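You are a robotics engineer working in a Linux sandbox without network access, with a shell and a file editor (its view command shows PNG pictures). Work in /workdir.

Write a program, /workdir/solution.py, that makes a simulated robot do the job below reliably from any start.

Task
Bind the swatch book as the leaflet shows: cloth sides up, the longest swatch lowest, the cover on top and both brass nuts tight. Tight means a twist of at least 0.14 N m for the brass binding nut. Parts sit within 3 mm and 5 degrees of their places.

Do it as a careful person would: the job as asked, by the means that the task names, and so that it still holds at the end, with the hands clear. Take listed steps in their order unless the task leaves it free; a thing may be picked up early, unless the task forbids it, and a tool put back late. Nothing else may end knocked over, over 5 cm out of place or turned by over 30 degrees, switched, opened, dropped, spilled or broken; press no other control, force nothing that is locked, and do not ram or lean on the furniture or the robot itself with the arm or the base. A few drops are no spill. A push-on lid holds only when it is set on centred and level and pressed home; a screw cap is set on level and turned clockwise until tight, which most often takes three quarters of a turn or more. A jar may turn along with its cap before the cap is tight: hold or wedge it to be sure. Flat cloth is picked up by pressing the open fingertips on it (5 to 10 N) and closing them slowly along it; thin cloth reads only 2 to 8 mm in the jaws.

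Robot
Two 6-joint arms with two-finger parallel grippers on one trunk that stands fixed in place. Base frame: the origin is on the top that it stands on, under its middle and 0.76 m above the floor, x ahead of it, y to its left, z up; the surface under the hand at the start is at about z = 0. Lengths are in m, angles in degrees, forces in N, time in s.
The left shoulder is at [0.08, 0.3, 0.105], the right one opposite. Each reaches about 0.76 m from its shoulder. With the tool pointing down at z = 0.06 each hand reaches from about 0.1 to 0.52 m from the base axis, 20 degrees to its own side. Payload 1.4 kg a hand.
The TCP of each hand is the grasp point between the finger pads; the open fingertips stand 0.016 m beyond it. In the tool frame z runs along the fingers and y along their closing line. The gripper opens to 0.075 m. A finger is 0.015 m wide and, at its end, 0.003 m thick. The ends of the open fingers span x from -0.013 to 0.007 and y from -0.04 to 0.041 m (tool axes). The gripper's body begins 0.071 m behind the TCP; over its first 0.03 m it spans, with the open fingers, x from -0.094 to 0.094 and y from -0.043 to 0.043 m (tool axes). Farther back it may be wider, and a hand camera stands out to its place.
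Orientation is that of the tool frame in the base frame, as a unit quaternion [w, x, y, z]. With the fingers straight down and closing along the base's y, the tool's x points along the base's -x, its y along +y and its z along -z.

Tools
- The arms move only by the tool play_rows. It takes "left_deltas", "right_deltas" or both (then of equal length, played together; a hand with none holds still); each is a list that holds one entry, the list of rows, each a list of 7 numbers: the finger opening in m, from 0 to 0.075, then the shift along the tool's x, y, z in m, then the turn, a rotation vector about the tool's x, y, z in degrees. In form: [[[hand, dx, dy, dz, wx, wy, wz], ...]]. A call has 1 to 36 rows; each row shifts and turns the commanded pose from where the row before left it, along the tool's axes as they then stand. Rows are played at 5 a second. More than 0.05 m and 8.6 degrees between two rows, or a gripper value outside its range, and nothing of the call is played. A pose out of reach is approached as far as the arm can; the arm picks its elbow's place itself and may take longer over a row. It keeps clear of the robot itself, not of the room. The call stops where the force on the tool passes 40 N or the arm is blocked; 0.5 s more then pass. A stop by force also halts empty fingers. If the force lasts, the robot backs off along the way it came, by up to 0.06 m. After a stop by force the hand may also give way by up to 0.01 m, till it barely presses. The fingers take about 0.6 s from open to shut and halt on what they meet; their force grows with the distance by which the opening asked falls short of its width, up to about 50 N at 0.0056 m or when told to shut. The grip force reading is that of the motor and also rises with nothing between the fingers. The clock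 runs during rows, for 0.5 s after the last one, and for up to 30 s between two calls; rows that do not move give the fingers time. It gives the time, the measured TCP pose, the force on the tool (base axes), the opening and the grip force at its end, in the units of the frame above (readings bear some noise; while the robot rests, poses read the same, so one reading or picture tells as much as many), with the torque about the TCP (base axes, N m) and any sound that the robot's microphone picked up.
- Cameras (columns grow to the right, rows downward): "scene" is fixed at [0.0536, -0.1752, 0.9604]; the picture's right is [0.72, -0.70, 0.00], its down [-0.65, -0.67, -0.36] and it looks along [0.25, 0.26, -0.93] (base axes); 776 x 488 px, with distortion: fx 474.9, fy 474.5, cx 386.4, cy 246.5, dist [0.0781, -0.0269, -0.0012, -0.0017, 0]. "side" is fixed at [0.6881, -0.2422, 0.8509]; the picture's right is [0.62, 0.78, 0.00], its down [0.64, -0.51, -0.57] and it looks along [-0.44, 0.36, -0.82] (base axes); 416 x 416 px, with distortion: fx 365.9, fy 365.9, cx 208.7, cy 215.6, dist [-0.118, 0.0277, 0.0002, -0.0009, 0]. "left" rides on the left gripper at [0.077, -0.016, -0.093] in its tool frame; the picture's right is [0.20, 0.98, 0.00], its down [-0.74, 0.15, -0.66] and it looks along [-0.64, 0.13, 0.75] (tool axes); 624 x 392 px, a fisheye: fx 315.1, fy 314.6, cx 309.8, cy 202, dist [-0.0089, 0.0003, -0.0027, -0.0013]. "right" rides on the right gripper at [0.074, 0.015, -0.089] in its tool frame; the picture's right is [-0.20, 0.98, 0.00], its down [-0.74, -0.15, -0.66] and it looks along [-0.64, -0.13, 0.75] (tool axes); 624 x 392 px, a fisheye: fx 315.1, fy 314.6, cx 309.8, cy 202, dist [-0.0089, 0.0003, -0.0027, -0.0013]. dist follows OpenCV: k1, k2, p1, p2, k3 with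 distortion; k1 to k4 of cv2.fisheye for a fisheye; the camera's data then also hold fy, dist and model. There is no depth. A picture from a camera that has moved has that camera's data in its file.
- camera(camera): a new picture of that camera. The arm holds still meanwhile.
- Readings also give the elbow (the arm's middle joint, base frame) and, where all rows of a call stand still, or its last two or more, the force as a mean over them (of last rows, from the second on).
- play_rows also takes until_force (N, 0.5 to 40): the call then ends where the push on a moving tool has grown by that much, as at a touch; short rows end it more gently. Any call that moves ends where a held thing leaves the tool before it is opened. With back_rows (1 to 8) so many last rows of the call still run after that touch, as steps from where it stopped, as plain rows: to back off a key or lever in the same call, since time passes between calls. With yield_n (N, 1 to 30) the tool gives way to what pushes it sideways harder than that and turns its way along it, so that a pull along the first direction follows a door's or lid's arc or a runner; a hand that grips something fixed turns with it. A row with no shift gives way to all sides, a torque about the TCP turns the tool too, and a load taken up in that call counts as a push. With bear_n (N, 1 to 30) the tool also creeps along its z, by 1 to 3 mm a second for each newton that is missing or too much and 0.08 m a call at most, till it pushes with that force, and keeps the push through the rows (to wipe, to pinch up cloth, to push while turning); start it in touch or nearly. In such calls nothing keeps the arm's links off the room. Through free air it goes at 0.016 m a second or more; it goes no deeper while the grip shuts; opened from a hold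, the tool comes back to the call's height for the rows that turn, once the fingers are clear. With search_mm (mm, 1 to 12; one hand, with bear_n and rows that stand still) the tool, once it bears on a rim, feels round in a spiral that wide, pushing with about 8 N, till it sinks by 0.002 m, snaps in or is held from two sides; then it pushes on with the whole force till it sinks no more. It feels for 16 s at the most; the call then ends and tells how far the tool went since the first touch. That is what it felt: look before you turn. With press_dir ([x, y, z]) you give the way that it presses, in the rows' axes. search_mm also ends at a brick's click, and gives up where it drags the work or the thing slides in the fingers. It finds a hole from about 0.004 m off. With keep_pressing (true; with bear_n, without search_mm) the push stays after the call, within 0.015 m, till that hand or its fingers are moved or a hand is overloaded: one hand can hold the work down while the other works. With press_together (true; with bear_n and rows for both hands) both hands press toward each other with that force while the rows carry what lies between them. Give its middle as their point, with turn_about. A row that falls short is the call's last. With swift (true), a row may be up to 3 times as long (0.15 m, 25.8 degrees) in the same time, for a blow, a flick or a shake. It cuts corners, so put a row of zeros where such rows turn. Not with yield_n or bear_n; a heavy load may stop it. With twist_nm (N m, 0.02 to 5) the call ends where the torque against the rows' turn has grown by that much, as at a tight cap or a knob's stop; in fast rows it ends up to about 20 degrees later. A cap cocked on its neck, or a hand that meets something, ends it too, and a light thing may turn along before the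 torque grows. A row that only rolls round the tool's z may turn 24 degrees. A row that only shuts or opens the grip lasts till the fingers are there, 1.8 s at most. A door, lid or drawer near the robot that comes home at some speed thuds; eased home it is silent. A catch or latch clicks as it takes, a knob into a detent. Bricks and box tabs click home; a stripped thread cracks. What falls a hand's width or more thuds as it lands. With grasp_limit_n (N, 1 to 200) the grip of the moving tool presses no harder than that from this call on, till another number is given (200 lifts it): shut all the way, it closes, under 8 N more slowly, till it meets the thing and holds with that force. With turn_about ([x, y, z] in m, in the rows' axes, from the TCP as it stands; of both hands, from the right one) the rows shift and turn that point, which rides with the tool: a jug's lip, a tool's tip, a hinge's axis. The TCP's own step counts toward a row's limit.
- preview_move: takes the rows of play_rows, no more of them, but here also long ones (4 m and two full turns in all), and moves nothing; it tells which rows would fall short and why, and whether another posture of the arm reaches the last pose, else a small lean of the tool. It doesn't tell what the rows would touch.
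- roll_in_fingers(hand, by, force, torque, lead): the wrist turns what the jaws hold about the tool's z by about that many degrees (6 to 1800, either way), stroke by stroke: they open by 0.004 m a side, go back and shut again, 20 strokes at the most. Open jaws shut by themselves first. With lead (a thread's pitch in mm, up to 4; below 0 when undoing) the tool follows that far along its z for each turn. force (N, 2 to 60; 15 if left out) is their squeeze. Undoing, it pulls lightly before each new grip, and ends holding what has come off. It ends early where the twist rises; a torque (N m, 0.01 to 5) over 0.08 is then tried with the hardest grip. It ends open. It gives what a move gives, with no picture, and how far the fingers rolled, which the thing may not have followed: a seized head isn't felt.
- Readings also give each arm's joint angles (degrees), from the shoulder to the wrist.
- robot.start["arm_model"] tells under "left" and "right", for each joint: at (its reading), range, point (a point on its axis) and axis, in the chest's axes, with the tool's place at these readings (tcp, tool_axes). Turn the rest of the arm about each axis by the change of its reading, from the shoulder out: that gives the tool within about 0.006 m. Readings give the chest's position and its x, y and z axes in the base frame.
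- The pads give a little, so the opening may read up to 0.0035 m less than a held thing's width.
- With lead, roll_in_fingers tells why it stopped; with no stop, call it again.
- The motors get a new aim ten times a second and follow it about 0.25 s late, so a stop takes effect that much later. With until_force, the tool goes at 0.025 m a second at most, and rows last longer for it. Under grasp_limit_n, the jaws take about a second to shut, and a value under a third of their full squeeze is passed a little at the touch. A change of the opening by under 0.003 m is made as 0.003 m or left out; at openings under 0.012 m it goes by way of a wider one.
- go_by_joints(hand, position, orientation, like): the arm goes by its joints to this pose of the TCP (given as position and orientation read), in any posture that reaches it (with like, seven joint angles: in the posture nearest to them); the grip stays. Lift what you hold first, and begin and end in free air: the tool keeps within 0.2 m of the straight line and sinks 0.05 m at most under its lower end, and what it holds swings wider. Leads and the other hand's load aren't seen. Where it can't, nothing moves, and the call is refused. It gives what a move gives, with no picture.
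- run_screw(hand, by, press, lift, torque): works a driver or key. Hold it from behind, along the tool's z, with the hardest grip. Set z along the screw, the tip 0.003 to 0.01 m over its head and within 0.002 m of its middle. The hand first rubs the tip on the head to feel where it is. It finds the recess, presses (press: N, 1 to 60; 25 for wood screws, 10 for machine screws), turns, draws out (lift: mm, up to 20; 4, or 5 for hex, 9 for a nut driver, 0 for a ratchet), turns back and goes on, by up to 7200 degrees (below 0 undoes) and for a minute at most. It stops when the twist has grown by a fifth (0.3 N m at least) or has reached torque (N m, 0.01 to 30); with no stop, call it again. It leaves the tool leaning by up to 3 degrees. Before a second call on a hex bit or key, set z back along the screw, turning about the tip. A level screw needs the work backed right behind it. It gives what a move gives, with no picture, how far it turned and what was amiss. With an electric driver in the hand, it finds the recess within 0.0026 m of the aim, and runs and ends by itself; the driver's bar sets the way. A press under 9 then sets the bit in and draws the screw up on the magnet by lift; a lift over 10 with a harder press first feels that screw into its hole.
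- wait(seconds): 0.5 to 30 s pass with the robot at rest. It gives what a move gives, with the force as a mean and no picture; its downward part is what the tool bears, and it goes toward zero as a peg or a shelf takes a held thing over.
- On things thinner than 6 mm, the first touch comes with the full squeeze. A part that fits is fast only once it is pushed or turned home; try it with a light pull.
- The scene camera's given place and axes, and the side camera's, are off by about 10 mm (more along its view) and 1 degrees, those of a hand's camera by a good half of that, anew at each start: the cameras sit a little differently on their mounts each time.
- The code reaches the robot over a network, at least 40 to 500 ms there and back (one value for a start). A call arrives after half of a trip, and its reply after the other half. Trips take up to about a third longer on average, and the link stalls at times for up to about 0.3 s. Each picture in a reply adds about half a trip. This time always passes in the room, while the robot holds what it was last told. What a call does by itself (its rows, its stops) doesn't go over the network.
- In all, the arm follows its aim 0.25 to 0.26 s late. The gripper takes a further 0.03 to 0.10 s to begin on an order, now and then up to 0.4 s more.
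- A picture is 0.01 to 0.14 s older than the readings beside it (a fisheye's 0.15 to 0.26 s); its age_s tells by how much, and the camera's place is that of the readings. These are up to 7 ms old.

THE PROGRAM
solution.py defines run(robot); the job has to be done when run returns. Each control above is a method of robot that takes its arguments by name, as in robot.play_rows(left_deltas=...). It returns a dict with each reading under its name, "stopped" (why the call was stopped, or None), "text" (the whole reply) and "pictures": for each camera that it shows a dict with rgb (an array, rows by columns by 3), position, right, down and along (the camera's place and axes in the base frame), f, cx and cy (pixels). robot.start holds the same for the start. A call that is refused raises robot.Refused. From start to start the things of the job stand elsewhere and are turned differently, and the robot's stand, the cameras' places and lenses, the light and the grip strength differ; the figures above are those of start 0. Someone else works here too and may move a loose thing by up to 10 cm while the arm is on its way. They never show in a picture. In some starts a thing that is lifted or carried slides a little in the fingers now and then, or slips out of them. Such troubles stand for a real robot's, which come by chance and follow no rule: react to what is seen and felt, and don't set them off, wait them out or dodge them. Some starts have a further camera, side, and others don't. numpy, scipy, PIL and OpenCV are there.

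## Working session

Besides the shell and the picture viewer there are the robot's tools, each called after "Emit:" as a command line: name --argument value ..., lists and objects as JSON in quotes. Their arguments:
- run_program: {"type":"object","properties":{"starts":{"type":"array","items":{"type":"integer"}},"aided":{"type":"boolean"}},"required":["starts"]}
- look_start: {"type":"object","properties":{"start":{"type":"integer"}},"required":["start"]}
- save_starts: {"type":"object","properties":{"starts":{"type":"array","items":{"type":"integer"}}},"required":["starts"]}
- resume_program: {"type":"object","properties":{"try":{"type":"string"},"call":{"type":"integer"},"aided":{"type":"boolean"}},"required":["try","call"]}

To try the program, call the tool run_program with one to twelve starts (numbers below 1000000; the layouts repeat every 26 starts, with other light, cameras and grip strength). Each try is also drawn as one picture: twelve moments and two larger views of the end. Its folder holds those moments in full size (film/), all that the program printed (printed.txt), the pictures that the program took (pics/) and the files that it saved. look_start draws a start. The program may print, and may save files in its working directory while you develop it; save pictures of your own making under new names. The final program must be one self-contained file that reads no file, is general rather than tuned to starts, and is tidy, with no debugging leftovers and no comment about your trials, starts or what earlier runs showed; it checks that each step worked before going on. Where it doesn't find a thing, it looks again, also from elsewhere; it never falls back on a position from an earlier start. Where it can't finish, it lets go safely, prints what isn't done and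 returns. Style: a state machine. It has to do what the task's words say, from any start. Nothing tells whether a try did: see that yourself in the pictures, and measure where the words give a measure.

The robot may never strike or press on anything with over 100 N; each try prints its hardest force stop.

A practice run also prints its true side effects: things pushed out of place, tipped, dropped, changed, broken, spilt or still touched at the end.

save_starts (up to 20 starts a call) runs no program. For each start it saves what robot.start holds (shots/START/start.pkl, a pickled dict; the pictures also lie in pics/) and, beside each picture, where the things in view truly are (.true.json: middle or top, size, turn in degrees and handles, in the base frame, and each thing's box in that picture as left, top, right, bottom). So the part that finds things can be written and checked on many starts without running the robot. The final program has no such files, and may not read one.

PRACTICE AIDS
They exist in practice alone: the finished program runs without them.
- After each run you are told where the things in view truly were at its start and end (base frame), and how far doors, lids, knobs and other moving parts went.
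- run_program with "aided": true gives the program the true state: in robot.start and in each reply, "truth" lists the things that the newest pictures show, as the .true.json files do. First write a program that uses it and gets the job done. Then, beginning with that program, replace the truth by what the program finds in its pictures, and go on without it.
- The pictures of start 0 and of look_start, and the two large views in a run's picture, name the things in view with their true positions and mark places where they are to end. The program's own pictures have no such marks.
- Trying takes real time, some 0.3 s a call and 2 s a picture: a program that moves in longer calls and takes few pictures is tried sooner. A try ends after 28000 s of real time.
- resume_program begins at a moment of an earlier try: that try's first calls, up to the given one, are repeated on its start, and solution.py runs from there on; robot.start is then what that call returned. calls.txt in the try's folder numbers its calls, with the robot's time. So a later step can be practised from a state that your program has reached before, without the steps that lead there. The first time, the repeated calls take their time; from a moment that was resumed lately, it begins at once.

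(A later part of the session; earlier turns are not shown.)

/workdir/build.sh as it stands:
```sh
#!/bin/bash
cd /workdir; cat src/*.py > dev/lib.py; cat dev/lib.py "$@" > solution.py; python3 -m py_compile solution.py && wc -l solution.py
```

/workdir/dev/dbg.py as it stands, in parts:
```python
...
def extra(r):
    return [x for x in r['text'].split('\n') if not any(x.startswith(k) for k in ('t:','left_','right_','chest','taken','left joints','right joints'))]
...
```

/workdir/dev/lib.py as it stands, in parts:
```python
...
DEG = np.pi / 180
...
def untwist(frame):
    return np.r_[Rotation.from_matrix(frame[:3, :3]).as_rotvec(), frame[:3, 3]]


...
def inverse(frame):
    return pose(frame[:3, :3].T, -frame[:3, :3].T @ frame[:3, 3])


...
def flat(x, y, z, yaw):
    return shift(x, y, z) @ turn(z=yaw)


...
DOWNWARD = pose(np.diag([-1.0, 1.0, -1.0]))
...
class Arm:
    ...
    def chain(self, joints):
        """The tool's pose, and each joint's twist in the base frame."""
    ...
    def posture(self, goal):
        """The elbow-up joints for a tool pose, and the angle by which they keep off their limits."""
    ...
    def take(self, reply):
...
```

Emit:
run_program --starts '[0,26,52]' --aided true

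```text
start 0: the program ran to its end; ended at 154 s after 33 calls; force stops 0; side effects: none; picture: runs/007_start0/film.png
truly, at the start (base frame, m): blue canvas swatch middle [0.349, -0.154, 0.015], turned -84.0 degrees; beige canvas swatch middle [0.205, 0.372, 0.015], turned -112.0 degrees; green canvas swatch middle [0.442, 0.278, 0.015], turned -112.0 degrees; yellow canvas swatch middle [0.18, -0.172, 0.015], turned -84.0 degrees; red canvas swatch middle [0.284, 0.341, 0.015], turned -112.0 degrees; grey canvas swatch middle [0.433, -0.145, 0.015], turned -84.0 degrees; teal canvas swatch middle [0.264, -0.163, 0.015], turned -84.0 degrees; orange canvas swatch middle [0.363, 0.31, 0.015], turned -112.0 degrees; swatch book cover middle [0.443, 0.063, 0.015], turned -102.0 degrees; brass binding nut middle [0.37, 0.063, 0.007], turned -168.0 degrees; brass binding nut middle [0.2, 0.138, 0.007], turned -106.0 degrees; swatch rest middle [0.323, 0.325, 0.007], turned -112.0 degrees; rain hood middle [0.36, -0.4, 0.016], turned 0.0 degrees; swatch rest middle [0.306, -0.158, 0.007], turned -84.0 degrees; cracked louver middle [0.23, -0.41, 0.017], turned 0.0 degrees; knurled hood nut middle [0.5, -0.49, 0.012], turned 0.0 degrees
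truly, at the end (base frame, m): blue canvas swatch middle [0.349, -0.154, 0.015], turned -84.0 degrees; beige canvas swatch middle [0.205, 0.372, 0.015], turned -112.0 degrees; green canvas swatch middle [0.442, 0.278, 0.015], turned -112.0 degrees; yellow canvas swatch middle [0.18, -0.172, 0.015], turned -84.0 degrees; red canvas swatch middle [0.284, 0.341, 0.015], turned -112.0 degrees; grey canvas swatch middle [0.433, -0.145, 0.015], turned -84.0 degrees; teal canvas swatch middle [0.264, -0.163, 0.015], turned -84.0 degrees; orange canvas swatch middle [0.363, 0.31, 0.015], turned -112.0 degrees; swatch book cover middle [0.443, 0.063, 0.015], turned -102.0 degrees; brass binding nut middle [0.203, 0.16, 0.007], turned -106.0 degrees; brass binding nut middle [0.2, 0.138, 0.007], turned -106.0 degrees; swatch book back middle [0.279, 0.06, 0.031], turned -90.0 degrees; rain hood middle [0.36, -0.4, 0.016], turned 0.0 degrees; swatch rest middle [0.443, 0.063, 0.007], turned -102.0 degrees; swatch rest middle [0.323, 0.325, 0.007], turned -112.0 degrees; swatch rest middle [0.306, -0.158, 0.007], turned -84.0 degrees
 -0.7, -0.2], 'right_mean force': [0.13, -0.09, -0.03], 'right_wrist_torque': [0.0, 0.0, -0.01], 'right_opening': 0.0749, 'right_grip_force': 0.1, 'right_joint angles': [0.3, 25.8, 0.0, 73.7, 81.9, 89.8, 0.5], 'right_elbow': [0.195, -0.299, 0.343], 'chest position': [-0.0002, 0.0002, 0.105], 'chest axes': [[1.0, 0.0, 0.0], [0.0, 1.0, 0.0], [0.0, 0.0, 1.0]], 'fingers rolled': 60.0, 'strokes': 1}
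after [-20.9 -3.4 64.5 | -1.3 1.0 -38.0] 278.29926657676697
[([0.203, 0.16, 0.007], -106.0, 0), ([0.2, 0.138, 0.007], -106.0, 0)]
before roll 89.7 284.36853671073914 [ 45.74   4.56 113.38  64.64  89.89 -82.57]
t: 153.5
left_position: [0.2754, 0.1387, 0.0578]
left_orientation: [-0.016, 0.989, 0.147, -0.008]
left_wrist_force: [0.1, 0.2, 0.5]
left_mean force: [0.5, 0.06, -0.09]
left_wrist_torque: [-0.04, 0.04, 0.0]
left_opening: 0.0749
left_grip_force: 0.0
left_joint angles: [45.4, -1.8, 0.0, 121.9, 61.9, 90.4, -117.8]
left_elbow: [0.0679, 0.292, 0.369]
right_position: [0.397, -0.2971, 0.1224]
right_orientation: [-0.012, 0.001, 1.0, 0.002]
right_wrist_force: [0.3, 0.0, 0.3]
right_mean force: [0.1, -0.15, 0.18]
right_wrist_torque: [0.02, 0.0, -0.03]
right_opening: 0.0749
right_grip_force: 0.0
right_joint angles: [0.3, 25.8, 0.0, 73.7, 81.9, 89.8, 0.5]
right_elbow: [0.195, -0.299, 0.343]
chest position: [-0.0002, 0.0002, 0.105]
chest axes: [[1.0, 0.0, 0.0], [0.0, 1.0, 0.0], [0.0, 0.0, 1.0]]
fingers rolled: 2.0
strokes: 2
{'stopped': None, 't': 153.5, 'left_position': [0.2754, 0.1387, 0.0578], 'left_orientation': [-0.016, 0.989, 0.147, -0.008], 'left_wrist_force': [0.1, 0.2, 0.5], 'left_mean force': [0.5, 0.06, -0.09], 'left_wrist_torque': [-0.04, 0.04, 0.0], 'left_opening': 0.0749, 'left_grip_force': 0.0, 'left_joint angles': [45.4, -1.8, 0.0, 121.9, 61.9, 90.4, -117.8], 'left_elbow': [0.0679, 0.292, 0.369], 'right_position': [0.397, -0.2971, 0.1224], 'right_orientation': [-0.012, 0.001, 1.0, 0.002], 'right_wrist_force': [0.3, 0.0, 0.3], 'right_mean force': [0.1, -0.15, 0.18], 'right_wrist_torque': [0.02, 0.0, -0.03], 'right_opening': 0.0749, 'right_grip_force': 0.0, 'right_joint angles': [0.3, 25.8, 0.0, 73.7, 81.9, 89.8, 0.5], 'right_elbow': [0.195, -0.299, 0.343], 'chest position':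 [-0.0002, 0.0002, 0.105], 'chest axes': [[1.0, 0.0, 0.0], [0.0, 1.0, 0.0], [0.0, 0.0, 1.0]], 'fingers rolled': 2.0, 'strokes': 2}
after [-22.6 -6.7 56.2 | -1.2 1.4 -72.8] 466.7918276786804
[([0.203, 0.16, 0.007], -106.0, 0), ([0.2, 0.138, 0.007], -106.0, 0)]
real 473.4099645614624 09:58:11

start 26: the program ran to its end; ended at 58 s after 34 calls; force stops 0; side effects: wj book back is still touched; picture: runs/007_start26/film.png
truly, at the start (base frame, m): blue canvas swatch middle [0.349, -0.154, 0.015], turned -84.0 degrees; beige canvas swatch middle [0.205, 0.372, 0.015], turned -112.0 degrees; green canvas swatch middle [0.442, 0.278, 0.015], turned -112.0 degrees; yellow canvas swatch middle [0.18, -0.172, 0.015], turned -84.0 degrees; red canvas swatch middle [0.284, 0.341, 0.015], turned -112.0 degrees; grey canvas swatch middle [0.433, -0.145, 0.015], turned -84.0 degrees; teal canvas swatch middle [0.264, -0.163, 0.015], turned -84.0 degrees; orange canvas swatch middle [0.363, 0.31, 0.015], turned -112.0 degrees; swatch book cover middle [0.443, 0.063, 0.015], turned -102.0 degrees; brass binding nut middle [0.37, 0.063, 0.007], turned -168.0 degrees; brass binding nut middle [0.2, 0.138, 0.007], turned -106.0 degrees; swatch rest middle [0.323, 0.325, 0.007], turned -112.0 degrees; rain hood middle [0.36, -0.4, 0.016], turned 0.0 degrees; swatch rest middle [0.306, -0.158, 0.007], turned -84.0 degrees; cracked louver middle [0.23, -0.41, 0.017], turned 0.0 degrees; knurled hood nut middle [0.5, -0.49, 0.012], turned 0.0 degrees
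truly, at the end (base frame, m): blue canvas swatch middle [0.349, -0.154, 0.015], turned -84.0 degrees; beige canvas swatch middle [0.205, 0.372, 0.015], turned -112.0 degrees; green canvas swatch middle [0.442, 0.278, 0.015], turned -112.0 degrees; yellow canvas swatch middle [0.18, -0.172, 0.015], turned -84.0 degrees; red canvas swatch middle [0.284, 0.341, 0.015], turned -113.0 degrees; grey canvas swatch middle [0.433, -0.145, 0.015], turned -84.0 degrees; teal canvas swatch middle [0.264, -0.163, 0.015], turned -84.0 degrees; orange canvas swatch middle [0.363, 0.31, 0.015], turned -112.0 degrees; swatch book cover middle [0.443, 0.063, 0.015], turned -102.0 degrees; brass binding nut middle [0.295, 0.273, 0.01], turned 32.0 degrees; brass binding nut middle [0.2, 0.138, 0.007], turned -106.0 degrees; swatch book back middle [0.28, 0.059, 0.031], turned -90.0 degrees; rain hood middle [0.36, -0.4, 0.016], turned 0.0 degrees; swatch rest middle [0.443, 0.063, 0.007], turned -102.0 degrees; swatch rest middle [0.323, 0.326, 0.007], turned -112.0 degrees; swatch rest middle [0.306, -0.158, 0.007], turned -84.0 degrees
0.01, 0.0, 0.0], 'right_opening': 0.075, 'right_grip_force': 0.1, 'right_joint angles': [0.3, 25.8, 0.0, 73.7, 81.8, 89.7, 0.5], 'right_elbow': [0.1951, -0.2989, 0.343], 'chest position': [-0.0001, -0.0001, 0.1051], 'chest axes': [[1.0, 0.0, 0.0], [0.0, 1.0, 0.0], [0.0, 0.0, 1.0]], 'fingers rolled': 60.0, 'strokes': 1}
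after [-32.0 0.1 64.7 | 0.5 -0.6 -36.2] 208.8357834815979
[([0.295, 0.273, 0.01], 32.0, 55), ([0.2, 0.138, 0.007], -106.0, 0)]
before roll 55.3 214.00100898742676 [ 42.48   2.32 115.33  62.94  88.76 -83.93]
t: 57.7
left_position: [0.2849, 0.1482, 0.0672]
left_orientation: [-0.001, 0.893, 0.451, -0.012]
left_wrist_force: [-0.9, 0.9, 0.1]
left_mean force: [-0.02, 0.68, 0.66]
left_wrist_torque: [-0.03, 0.0, -0.02]
left_opening: 0.0
left_grip_force: 9.4
left_joint angles: [42.5, 2.3, 0.0, 115.3, 62.9, 88.8, -83.9]
left_elbow: [0.083, 0.2791, 0.3688]
right_position: [0.3968, -0.2968, 0.122]
right_orientation: [-0.012, 0.001, 1.0, 0.002]
right_wrist_force: [-0.2, 0.1, -0.8]
right_mean force: [0.08, 0.02, -0.03]
right_wrist_torque: [0.0, 0.0, 0.0]
right_opening: 0.075
right_grip_force: 0.0
right_joint angles: [0.3, 25.8, 0.0, 73.7, 81.8, 89.7, 0.5]
right_elbow: [0.1951, -0.2989, 0.343]
chest position: [-0.0001, -0.0001, 0.1051]
chest axes: [[1.0, 0.0, 0.0], [0.0, 1.0, 0.0], [0.0, 0.0, 1.0]]
fingers rolled: 0.0
strokes: 0
stopped: the jaws are shut, and hold nothing
{'stopped': 'the jaws are shut, and hold nothing', 't': 57.7, 'left_position': [0.2849, 0.1482, 0.0672], 'left_orientation': [-0.001, 0.893, 0.451, -0.012], 'left_wrist_force': [-0.9, 0.9, 0.1], 'left_mean force': [-0.02, 0.68, 0.66], 'left_wrist_torque': [-0.03, 0.0, -0.02], 'left_opening': 0.0, 'left_grip_force': 9.4, 'left_joint angles': [42.5, 2.3, 0.0, 115.3, 62.9, 88.8, -83.9], 'left_elbow': [0.083, 0.2791, 0.3688], 'right_position': [0.3968, -0.2968, 0.122], 'right_orientation': [-0.012, 0.001, 1.0, 0.002], 'right_wrist_force': [-0.2, 0.1, -0.8], 'right_mean force': [0.08, 0.02, -0.03], 'right_wrist_torque': [0.0, 0.0, 0.0], 'right_opening': 0.075, 'right_grip_force': 0.0, 'right_joint angles': [0.3, 25.8, 0.0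, 73.7, 81.8, 89.7, 0.5], 'right_elbow': [0.1951, -0.2989, 0.343], 'chest position': [-0.0001, -0.0001, 0.1051], 'chest axes': [[1.0, 0.0, 0.0], [0.0, 1.0, 0.0], [0.0, 0.0, 1.0]], 'fingers rolled': 0.0, 'strokes': 0}
after [-32.0 0.1 64.7 | 0.5 -0.6 -36.2] 221.07368564605713
[([0.295, 0.273, 0.01], 32.0, 55), ([0.2, 0.138, 0.007], -106.0, 0)]
real 225.59554719924927 09:54:08

start 52: the program ran to its end; ended at 171 s after 36 calls; force stops 0; side effects: wj book nut0 is still touched; picture: runs/007_start52/film.png
truly, at the start (base frame, m): blue canvas swatch middle [0.349, -0.154, 0.015], turned -84.0 degrees; beige canvas swatch middle [0.205, 0.372, 0.015], turned -112.0 degrees; green canvas swatch middle [0.442, 0.278, 0.015], turned -112.0 degrees; yellow canvas swatch middle [0.18, -0.172, 0.015], turned -84.0 degrees; red canvas swatch middle [0.284, 0.341, 0.015], turned -112.0 degrees; grey canvas swatch middle [0.433, -0.145, 0.015], turned -84.0 degrees; teal canvas swatch middle [0.264, -0.163, 0.015], turned -84.0 degrees; orange canvas swatch middle [0.363, 0.31, 0.015], turned -112.0 degrees; swatch book cover middle [0.443, 0.063, 0.015], turned -102.0 degrees; brass binding nut middle [0.37, 0.063, 0.007], turned -168.0 degrees; brass binding nut middle [0.2, 0.138, 0.007], turned -106.0 degrees; swatch rest middle [0.323, 0.325, 0.007], turned -112.0 degrees; rain hood middle [0.36, -0.4, 0.016], turned 0.0 degrees; swatch rest middle [0.306, -0.158, 0.007], turned -84.0 degrees; cracked louver middle [0.23, -0.41, 0.017], turned 0.0 degrees; knurled hood nut middle [0.5, -0.49, 0.012], turned 0.0 degrees
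truly, at the end (base frame, m): blue canvas swatch middle [0.349, -0.154, 0.015], turned -84.0 degrees; beige canvas swatch middle [0.205, 0.372, 0.015], turned -112.0 degrees; green canvas swatch middle [0.442, 0.278, 0.015], turned -112.0 degrees; yellow canvas swatch middle [0.18, -0.172, 0.015], turned -84.0 degrees; red canvas swatch middle [0.284, 0.341, 0.015], turned -112.0 degrees; grey canvas swatch middle [0.433, -0.145, 0.015], turned -84.0 degrees; teal canvas swatch middle [0.264, -0.163, 0.015], turned -84.0 degrees; orange canvas swatch middle [0.363, 0.31, 0.015], turned -112.0 degrees; swatch book cover middle [0.443, 0.063, 0.015], turned -102.0 degrees; brass binding nut middle [0.282, 0.137, 0.06], turned 134.0 degrees; brass binding nut middle [0.2, 0.138, 0.007], turned -106.0 degrees; swatch book back middle [0.282, 0.06, 0.032], turned -90.0 degrees; rain hood middle [0.36, -0.4, 0.016], turned 0.0 degrees; swatch rest middle [0.443, 0.063, 0.007], turned -102.0 degrees; swatch rest middle [0.306, -0.158, 0.007], turned -84.0 degrees; swatch rest middle [0.323, 0.325, 0.007], turned -112.0 degrees
], 'right_opening': 0.0749, 'right_grip_force': 0.1, 'right_joint angles': [0.3, 25.8, 0.0, 73.8, 81.8, 89.8, 0.5], 'right_elbow': [0.1951, -0.2992, 0.3431], 'chest position': [0.0001, -0.0001, 0.1051], 'chest axes': [[1.0, 0.0, 0.0], [0.0, 1.0, 0.0], [0.0, 0.0, 1.0]], 'fingers rolled': 63.0, 'strokes': 4}
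after [-21.5 -5.9 56.4 | -1.0 1.6 -72.0] 340.39435935020447
[([0.279, 0.137, 0.06], 131.0, 0), ([0.2, 0.138, 0.007], -106.0, 0)]
before roll 108.9 346.16773533821106 [  44.58   -0.75  120.44   63.08   89.34 -117.72]
t: 170.1
left_position: [0.2667, 0.1359, 0.0509]
left_orientation: [-0.022, 0.99, 0.138, -0.022]
left_wrist_force: [-0.3, 0.8, 1.1]
left_mean force: [-0.61, 0.73, 0.15]
left_wrist_torque: [-0.05, 0.02, -0.04]
left_opening: 0.0006
left_grip_force: 0.9
left_joint angles: [46.6, -1.0, 0.0, 122.5, 62.1, 89.5, -117.5]
left_elbow: [0.071, 0.2891, 0.3691]
right_position: [0.3966, -0.297, 0.1222]
right_orientation: [-0.012, 0.001, 1.0, 0.002]
right_wrist_force: [-0.2, -0.1, -0.2]
right_mean force: [0.18, -0.03, -0.07]
right_wrist_torque: [0.02, -0.02, 0.03]
right_opening: 0.0749
right_grip_force: 0.0
right_joint angles: [0.3, 25.8, 0.0, 73.8, 81.8, 89.8, 0.5]
right_elbow: [0.1951, -0.2992, 0.3431]
chest position: [0.0001, -0.0001, 0.1051]
chest axes: [[1.0, 0.0, 0.0], [0.0, 1.0, 0.0], [0.0, 0.0, 1.0]]
fingers rolled: 1.0
strokes: 1
stopped: the grip shut on nothing
{'stopped': 'the grip shut on nothing', 't': 170.1, 'left_position': [0.2667, 0.1359, 0.0509], 'left_orientation': [-0.022, 0.99, 0.138, -0.022], 'left_wrist_force': [-0.3, 0.8, 1.1], 'left_mean force': [-0.61, 0.73, 0.15], 'left_wrist_torque': [-0.05, 0.02, -0.04], 'left_opening': 0.0006, 'left_grip_force': 0.9, 'left_joint angles': [46.6, -1.0, 0.0, 122.5, 62.1, 89.5, -117.5], 'left_elbow': [0.071, 0.2891, 0.3691], 'right_position': [0.3966, -0.297, 0.1222], 'right_orientation': [-0.012, 0.001, 1.0, 0.002], 'right_wrist_force': [-0.2, -0.1, -0.2], 'right_mean force': [0.18, -0.03, -0.07], 'right_wrist_torque': [0.02, -0.02, 0.03], 'right_opening': 0.0749, 'right_grip_force': 0.0, 'right_joint angles': [0.3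, 25.8, 0.0, 73.8, 81.8, 89.8, 0.5], 'right_elbow': [0.1951, -0.2992, 0.3431], 'chest position': [0.0001, -0.0001, 0.1051], 'chest axes': [[1.0, 0.0, 0.0], [0.0, 1.0, 0.0], [0.0, 0.0, 1.0]], 'fingers rolled': 1.0, 'strokes': 1}
after [-19.0 -15.9 48.8 | -1.7 1.8 -73.8] 543.5565645694733
[([0.282, 0.137, 0.06], 134.0, 2), ([0.2, 0.138, 0.007], -106.0, 0)]
real 550.6637415885925 09:59:27
```

```bash
cd /workdir; for s in 0 26 52; do echo == $s; grep -v -E "^(left_|right_|chest|\{|t:)" runs/007_start$s/printed.txt | cut -c1-260; done
```

```text
== 0
clock 09:50:18
mount True [-1.1   1.54  2.67 -0.86 -4.14  5.28]
jig [-5.2 -5.3 -3.9 | -2.5 0.7 -0.5] {'inner': 112, 'outer': 103, 'post 0': 25, 'post 1': 25} {'inner': 112, 'outer': 105, 'post 0': 32, 'post 1': 32}
jig [-1.5 0.7 -0.8 | 0.2 0.1 0.3] {'inner': 91, 'outer': 79, 'post 0': 28, 'post 1': 31} {'inner': 92, 'outer': 84, 'post 0': 32, 'post 1': 32}
[{'name': 'brass binding nut', 'centre': [0.37, 0.063, 0.007], 'size': [0.021, 0.021, 0.014], 'yaw': -168.0, 'tilt': 0, 'foot_top_z': [0.0, 0.014]}, {'name': 'brass binding nut', 'centre': [0.2, 0.138, 0.007], 'size': [0.021, 0.021, 0.014], 'yaw': -106.0, 'til
nut (372.9 64.9 14.8 yaw -50.0 tilt -0.1 0.1) {'rim': 47, 'bore': 20, 'sides': 5} {'rim': 48, 'bore': 20, 'sides': 10}
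nut (373.5 66.1 15.3 yaw -50.0 tilt -0.1 0.1) {'rim': 47, 'bore': 20, 'sides': 7} {'rim': 48, 'bore': 20, 'sides': 10}
at grip [0.6 -0.3 -0.4 | 0.0 -0.1 -0.0] [-1.6  0.4  0.4]
closed 0.0202 16.5 []
held [1.2 -0.2 1.8 | -0.0 -1.2 -0.0] {'rim': 25, 'bore': 14, 'sides': 0} {'rim': 26, 'bore': 20, 'sides': 0}
held [1.2 -0.2 1.7 | -0.3 -0.9 -0.0] {'rim': 25, 'bore': 12, 'sides': 0} {'rim': 25, 'bore': 20, 'sides': 0}
jig [-0.3 0.2 -0.9 | -0.2 -0.0 0.1] {'inner': 68, 'outer': 70, 'post 0': 0, 'post 1': 3} {'inner': 68, 'outer': 76, 'post 0': 0, 'post 1': 3}
settled True [-0.2 -0.2 0.1 | -0.1 -0.0 -0.3] 29.5
held [1.2 -0.1 1.8 | -0.5 -0.7 -0.0] {'rim': 25, 'bore': 10, 'sides': 0} {'rim': 26, 'bore': 20, 'sides': 0}
down [-22.7 2.0 72.9 | 0.2 -0.2 30.3] [0.25 0.67 0.94] []
down [-21.8 1.8 70.4 | 0.2 -0.2 30.3] [ 0.11 -0.26  2.08] []
down [-21.5 1.7 70.3 | 0.2 -0.2 30.3] [ 1.99 -1.07  3.49] []
down [-21.6 1.8 70.2 | 0.4 -0.2 30.3] [ 3.06 -2.32  6.12] []
held [1.1 -0.1 1.9 | -0.5 -0.6 -0.0] {'rim': 25, 'bore': 10, 'sides': 0} {'rim': 26, 'bore': 20, 'sides': 0}
[([0.283, 0.135, 0.064], -177.0, 0), ([0.2, 0.138, 0.007], -106.0, 0)]
before roll 36.1 143.4453248977661 [ 39.08  11.99 103.32  66.16  89.76 -20.93]
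fingers rolled: 60.0
strokes: 1
stopped: the grip shut on nothing
after [-20.9 -3.4 64.5 | -1.3 1.0 -38.0] 278.29926657676697
[([0.203, 0.16, 0.007], -106.0, 0), ([0.2, 0.138, 0.007], -106.0, 0)]
before roll 89.7 284.36853671073914 [ 45.74   4.56 113.38  64.64  89.89 -82.57]
fingers rolled: 2.0
strokes: 2
after [-22.6 -6.7 56.2 | -1.2 1.4 -72.8] 466.7918276786804
[([0.203, 0.16, 0.007], -106.0, 0), ([0.2, 0.138, 0.007], -106.0, 0)]
real 473.4099645614624 09:58:11
== 26
clock 09:50:22
mount True [ 0.4  -0.02 -0.99 -5.78 -0.69  0.97]
jig [-5.1 -5.6 -4.0 | -2.5 0.6 -0.5] {'inner': 112, 'outer': 103, 'post 0': 28, 'post 1': 29} {'inner': 112, 'outer': 108, 'post 0': 32, 'post 1': 32}
jig [-1.2 0.8 -0.6 | 0.3 0.1 0.3] {'inner': 91, 'outer': 79, 'post 0': 32, 'post 1': 31} {'inner': 92, 'outer': 83, 'post 0': 32, 'post 1': 32}
[{'name': 'brass binding nut', 'centre': [0.37, 0.063, 0.007], 'size': [0.021, 0.021, 0.014], 'yaw': -168.0, 'tilt': 0, 'foot_top_z': [0.0, 0.014]}, {'name': 'brass binding nut', 'centre': [0.2, 0.138, 0.007], 'size': [0.021, 0.021, 0.014], 'yaw': -106.0, 'til
nut (373.4 65.1 14.6 yaw -50.0 tilt -0.1 0.0) {'rim': 42, 'bore': 20, 'sides': 6} {'rim': 48, 'bore': 20, 'sides': 10}
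nut (374.0 66.9 15.0 yaw -50.0 tilt -0.1 0.1) {'rim': 47, 'bore': 16, 'sides': 8} {'rim': 48, 'bore': 20, 'sides': 10}
at grip [-0.2 0.2 -1.3 | 0.0 -0.2 0.0] [-0.3 -0.7  0.5]
closed 0.0201 15.8 []
held [1.6 -0.2 1.7 | 0.2 -0.9 -0.0] {'rim': 24, 'bore': 13, 'sides': 0} {'rim': 25, 'bore': 20, 'sides': 0}
held [2.3 -0.5 1.8 | 0.1 -0.6 0.0] {'rim': 3, 'bore': 8, 'sides': 0} {'rim': 24, 'bore': 20, 'sides': 0}
jig [-0.0 0.3 -1.2 | 0.2 -0.0 0.2] {'inner': 68, 'outer': 69, 'post 0': 0, 'post 1': 7} {'inner': 68, 'outer': 77, 'post 0': 0, 'post 1': 7}
settled False [7.5 -0.6 -1.3 | 0.1 1.6 0.0] 30.4
held [2.5 -0.7 1.7 | 0.0 -0.2 0.0] {'rim': 2, 'bore': 10, 'sides': 0} {'rim': 23, 'bore': 20, 'sides': 0}
down [-29.9 -4.3 75.1 | -0.7 1.9 30.0] [1.45 0.5  2.97] []
down [-30.6 -4.6 74.2 | -0.7 2.1 29.9] [1.3  0.99 3.79] []
down [-31.6 -5.9 71.9 | -0.7 2.3 29.9] [ 1.73 -0.06  4.98] []
held [2.4 -2.9 1.2 | -0.1 -0.2 -0.0] {'rim': 13, 'bore': 7, 'sides': 0} {'rim': 25, 'bore': 20, 'sides': 2}
[([0.276, 0.147, 0.057], -175.0, 16), ([0.2, 0.138, 0.007], -106.0, 0)]
before roll 35.9 148.59560179710388 [ 38.35  11.1  104.44  68.23  89.69 -21.97]
fingers rolled: 60.0
strokes: 1
stopped: the grip shut on nothing
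after [-32.0 0.1 64.7 | 0.5 -0.6 -36.2] 208.8357834815979
[([0.295, 0.273, 0.01], 32.0, 55), ([0.2, 0.138, 0.007], -106.0, 0)]
before roll 55.3 214.00100898742676 [ 42.48   2.32 115.33  62.94  88.76 -83.93]
fingers rolled: 0.0
strokes: 0
stopped: the jaws are shut, and hold nothing
after [-32.0 0.1 64.7 | 0.5 -0.6 -36.2] 221.07368564605713
[([0.295, 0.273, 0.01], 32.0, 55), ([0.2, 0.138, 0.007], -106.0, 0)]
real 225.59554719924927 09:54:08
== 52
clock 09:50:17
mount True [-6.92  5.38 11.89  1.98 -1.27 -8.56]
jig [-5.1 -5.4 -4.2 | -2.4 0.7 -0.6] {'inner': 112, 'outer': 110, 'post 0': 25, 'post 1': 31} {'inner': 112, 'outer': 112, 'post 0': 32, 'post 1': 32}
jig [-1.3 0.2 -0.4 | -0.1 0.1 0.4] {'inner': 96, 'outer': 87, 'post 0': 32, 'post 1': 31} {'inner': 96, 'outer': 88, 'post 0': 32, 'post 1': 32}
[{'name': 'brass binding nut', 'centre': [0.37, 0.063, 0.007], 'size': [0.021, 0.021, 0.014], 'yaw': -168.0, 'tilt': 0, 'foot_top_z': [0.0, 0.014]}, {'name': 'brass binding nut', 'centre': [0.2, 0.138, 0.007], 'size': [0.021, 0.021, 0.014], 'yaw': -106.0, 'til
nut (373.3 64.4 14.7 yaw -50.0 tilt -0.1 0.1) {'rim': 47, 'bore': 14, 'sides': 4} {'rim': 48, 'bore': 20, 'sides': 10}
nut (374.4 65.7 15.4 yaw -50.0 tilt -0.2 0.2) {'rim': 48, 'bore': 17, 'sides': 4} {'rim': 48, 'bore': 20, 'sides': 10}
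at grip [1.2 0.3 1.3 | 0.1 0.1 -0.0] [-2.3  1.7  0.1]
closed 0.0202 17.1 []
held [1.4 -0.0 1.9 | 0.3 -1.4 -0.0] {'rim': 25, 'bore': 13, 'sides': 0} {'rim': 26, 'bore': 20, 'sides': 0}
held [1.2 -0.2 2.1 | 0.2 -1.2 -0.0] {'rim': 25, 'bore': 11, 'sides': 0} {'rim': 25, 'bore': 20, 'sides': 0}
jig [-0.6 0.7 -1.0 | -0.1 0.0 0.2] {'inner': 71, 'outer': 76, 'post 0': 0, 'post 1': 0} {'inner': 71, 'outer': 78, 'post 0': 0, 'post 1': 0}
settled False [-0.8 -0.8 -0.6 | -0.3 0.2 -0.4] 32.7
held [1.0 -0.2 2.3 | 0.2 -1.0 -0.0] {'rim': 25, 'bore': 14, 'sides': 0} {'rim': 25, 'bore': 20, 'sides': 0}
down [-22.3 0.7 73.3 | 0.2 0.4 30.4] [0.86 0.29 1.75] []
down [-22.7 0.2 70.2 | 0.2 0.4 30.4] [ 1.15 -0.65  1.36] []
down [-22.8 -0.4 68.1 | 0.2 0.4 30.4] [ 1.54 -0.33  1.21] []
down [-22.7 -0.2 66.8 | 0.2 0.4 30.4] [0.92 0.3  2.16] []
held [1.8 0.1 1.3 | -0.2 0.8 -0.0] {'rim': 24, 'bore': 11, 'sides': 0} {'rim': 24, 'bore': 20, 'sides': 0}
[([0.281, 0.137, 0.06], -173.0, 0), ([0.2, 0.138, 0.007], -106.0, 0)]
before roll 39.2 154.57027888298035 [ 38.91  12.75 103.57  66.36  89.34 -21.01]
fingers rolled: 63.0
strokes: 4
after [-21.5 -5.9 56.4 | -1.0 1.6 -72.0] 340.39435935020447
[([0.279, 0.137, 0.06], 131.0, 0), ([0.2, 0.138, 0.007], -106.0, 0)]
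before roll 108.9 346.16773533821106 [  44.58   -0.75  120.44   63.08   89.34 -117.72]
fingers rolled: 1.0
strokes: 1
stopped: the grip shut on nothing
after [-19.0 -15.9 48.8 | -1.7 1.8 -73.8] 543.5565645694733
[([0.282, 0.137, 0.06], 134.0, 2), ([0.2, 0.138, 0.007], -106.0, 0)]
real 550.6637415885925 09:59:27
```

```bash
cd /workdir; cat > dev/mont.py <<'E'
import sys, cv2, numpy as np
# usage: mont.py out cols width files...
out, cols, w = sys.argv[1], int(sys.argv[2]), int(sys.argv[3]); ims=[]
for f in sys.argv[4:]:
    im=cv2.imread(f)
    if im is None: continue
    im=cv2.resize(im,(w,int(w*0.63)),interpolation=cv2.INTER_AREA); cv2.putText(im,'/'.join(f.split('/')[-3:])[-42:],(4,14),0,0.45,(0,255,255),1); ims.append(im)
while len(ims)%cols: ims.append(ims[0]*0)
cv2.imwrite('/workdir/v/'+out+'.png',np.vstack([np.hstack(ims[i:i+cols]) for i in range(0,len(ims),cols)]))
E
python3 dev/mont.py a 3 640 runs/007_start{0,26,52}/o_pre.png runs/007_start{0,26,52}/o_held.png runs/007_start{0,26,52}/o_in.png
```

```text
(no output)
```

View /workdir/v/a.png

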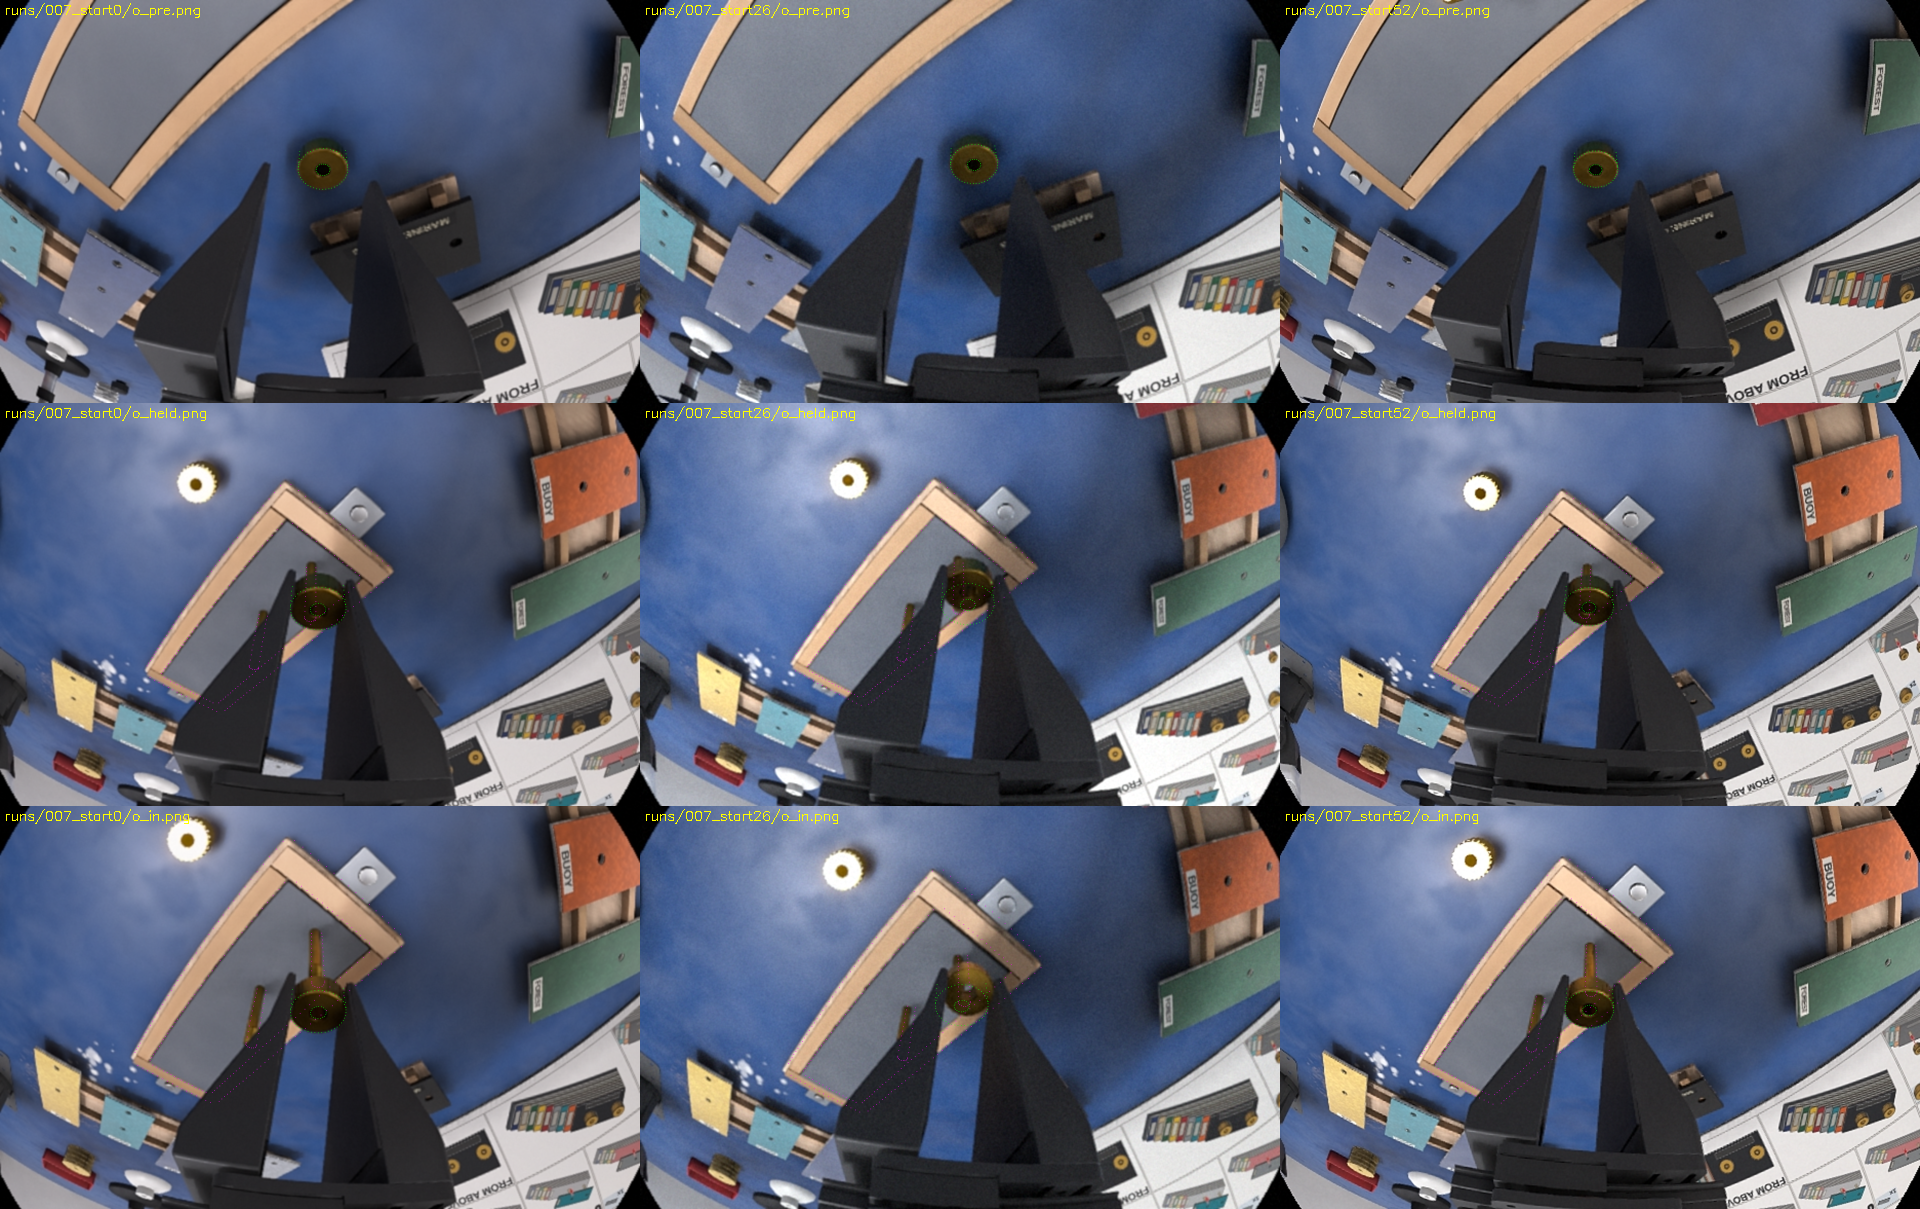

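```bash
cd /workdir; cat > dev/exp_3.py <<'E'
def run(robot):
    arms = [Arm(robot, 'left'), Arm(robot, 'right')]
    log = []
    def go(qs, n=1, hold=2):
        kw = {}
        for a, q in zip(arms, qs):
            rows = []; q0 = a.qc
            for i in range(n):
                T = a.chain(q0 + (q - q0) * (i + 1) / n)[0]; s = untwist(inverse(a.command) @ T); a.command = T
                rows.append([0.075, *map(float, s[3:]), *map(float, np.degrees(s[:3]))])
            a.qc = q; kw[a.side + '_deltas'] = [rows + [[0.075] + [0.0] * 6] * hold]
        r = robot.play_rows(**kw)
        for a in arms: a.take(r)
        log.append(([a.qc for a in arms], [a.joints for a in arms], n, hold, r['t'], [a.force for a in arms]))
        print(n, hold, ' | '.join(str(np.degrees(a.qc - a.joints)) for a in arms), extra(r))
    for a in arms: a.qc = a.joints.copy()
    rng = np.random.default_rng(0)
    for (x, y, z, yaw) in ((0.28, 0.14, 0.11, -60), (0.42, 0.1, 0.1, -50), (0.2, 0.36, 0.1, 0)):
        base = [arms[0].posture(flat(x, y, z, yaw*DEG) @ DOWNWARD)[0], arms[1].posture(flat(x, -y - 0.1, z, -yaw*DEG) @ DOWNWARD)[0]]
        go(base, 16)
        off = np.zeros(6)
        steps = [(2, 2, 2), (0, 1, 4), (.5, 1, 2), (.1, 1, 2), (.1, 1, 0), (.1, 1, 0), (-.3, 1, 2), (-.3, 1, 2), (-.3, 1, 2), (-.1, 1, 2), (-2, 1, 2), (-2, 8, 0), (0, 1, 2), (2, 1, 0), (0, 1, 2)]
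        for d, n, hold in steps:
            off = off + d * DEG * np.array([1, -1, 1, 1, 1, 1])
            print(d, end=' '); go([b + off for b in base], n, hold)
        for k in range(4):
            d = rng.choice([-1.2, 1.2], 6); off = off + d * DEG; print(d, end=' '); go([b + off for b in base], 2, 1)
    pickle.dump(log, open('log.pkl', 'wb'))
E
./build.sh dev/dbg.py dev/exp_3.py
```

```text
606 solution.py
```

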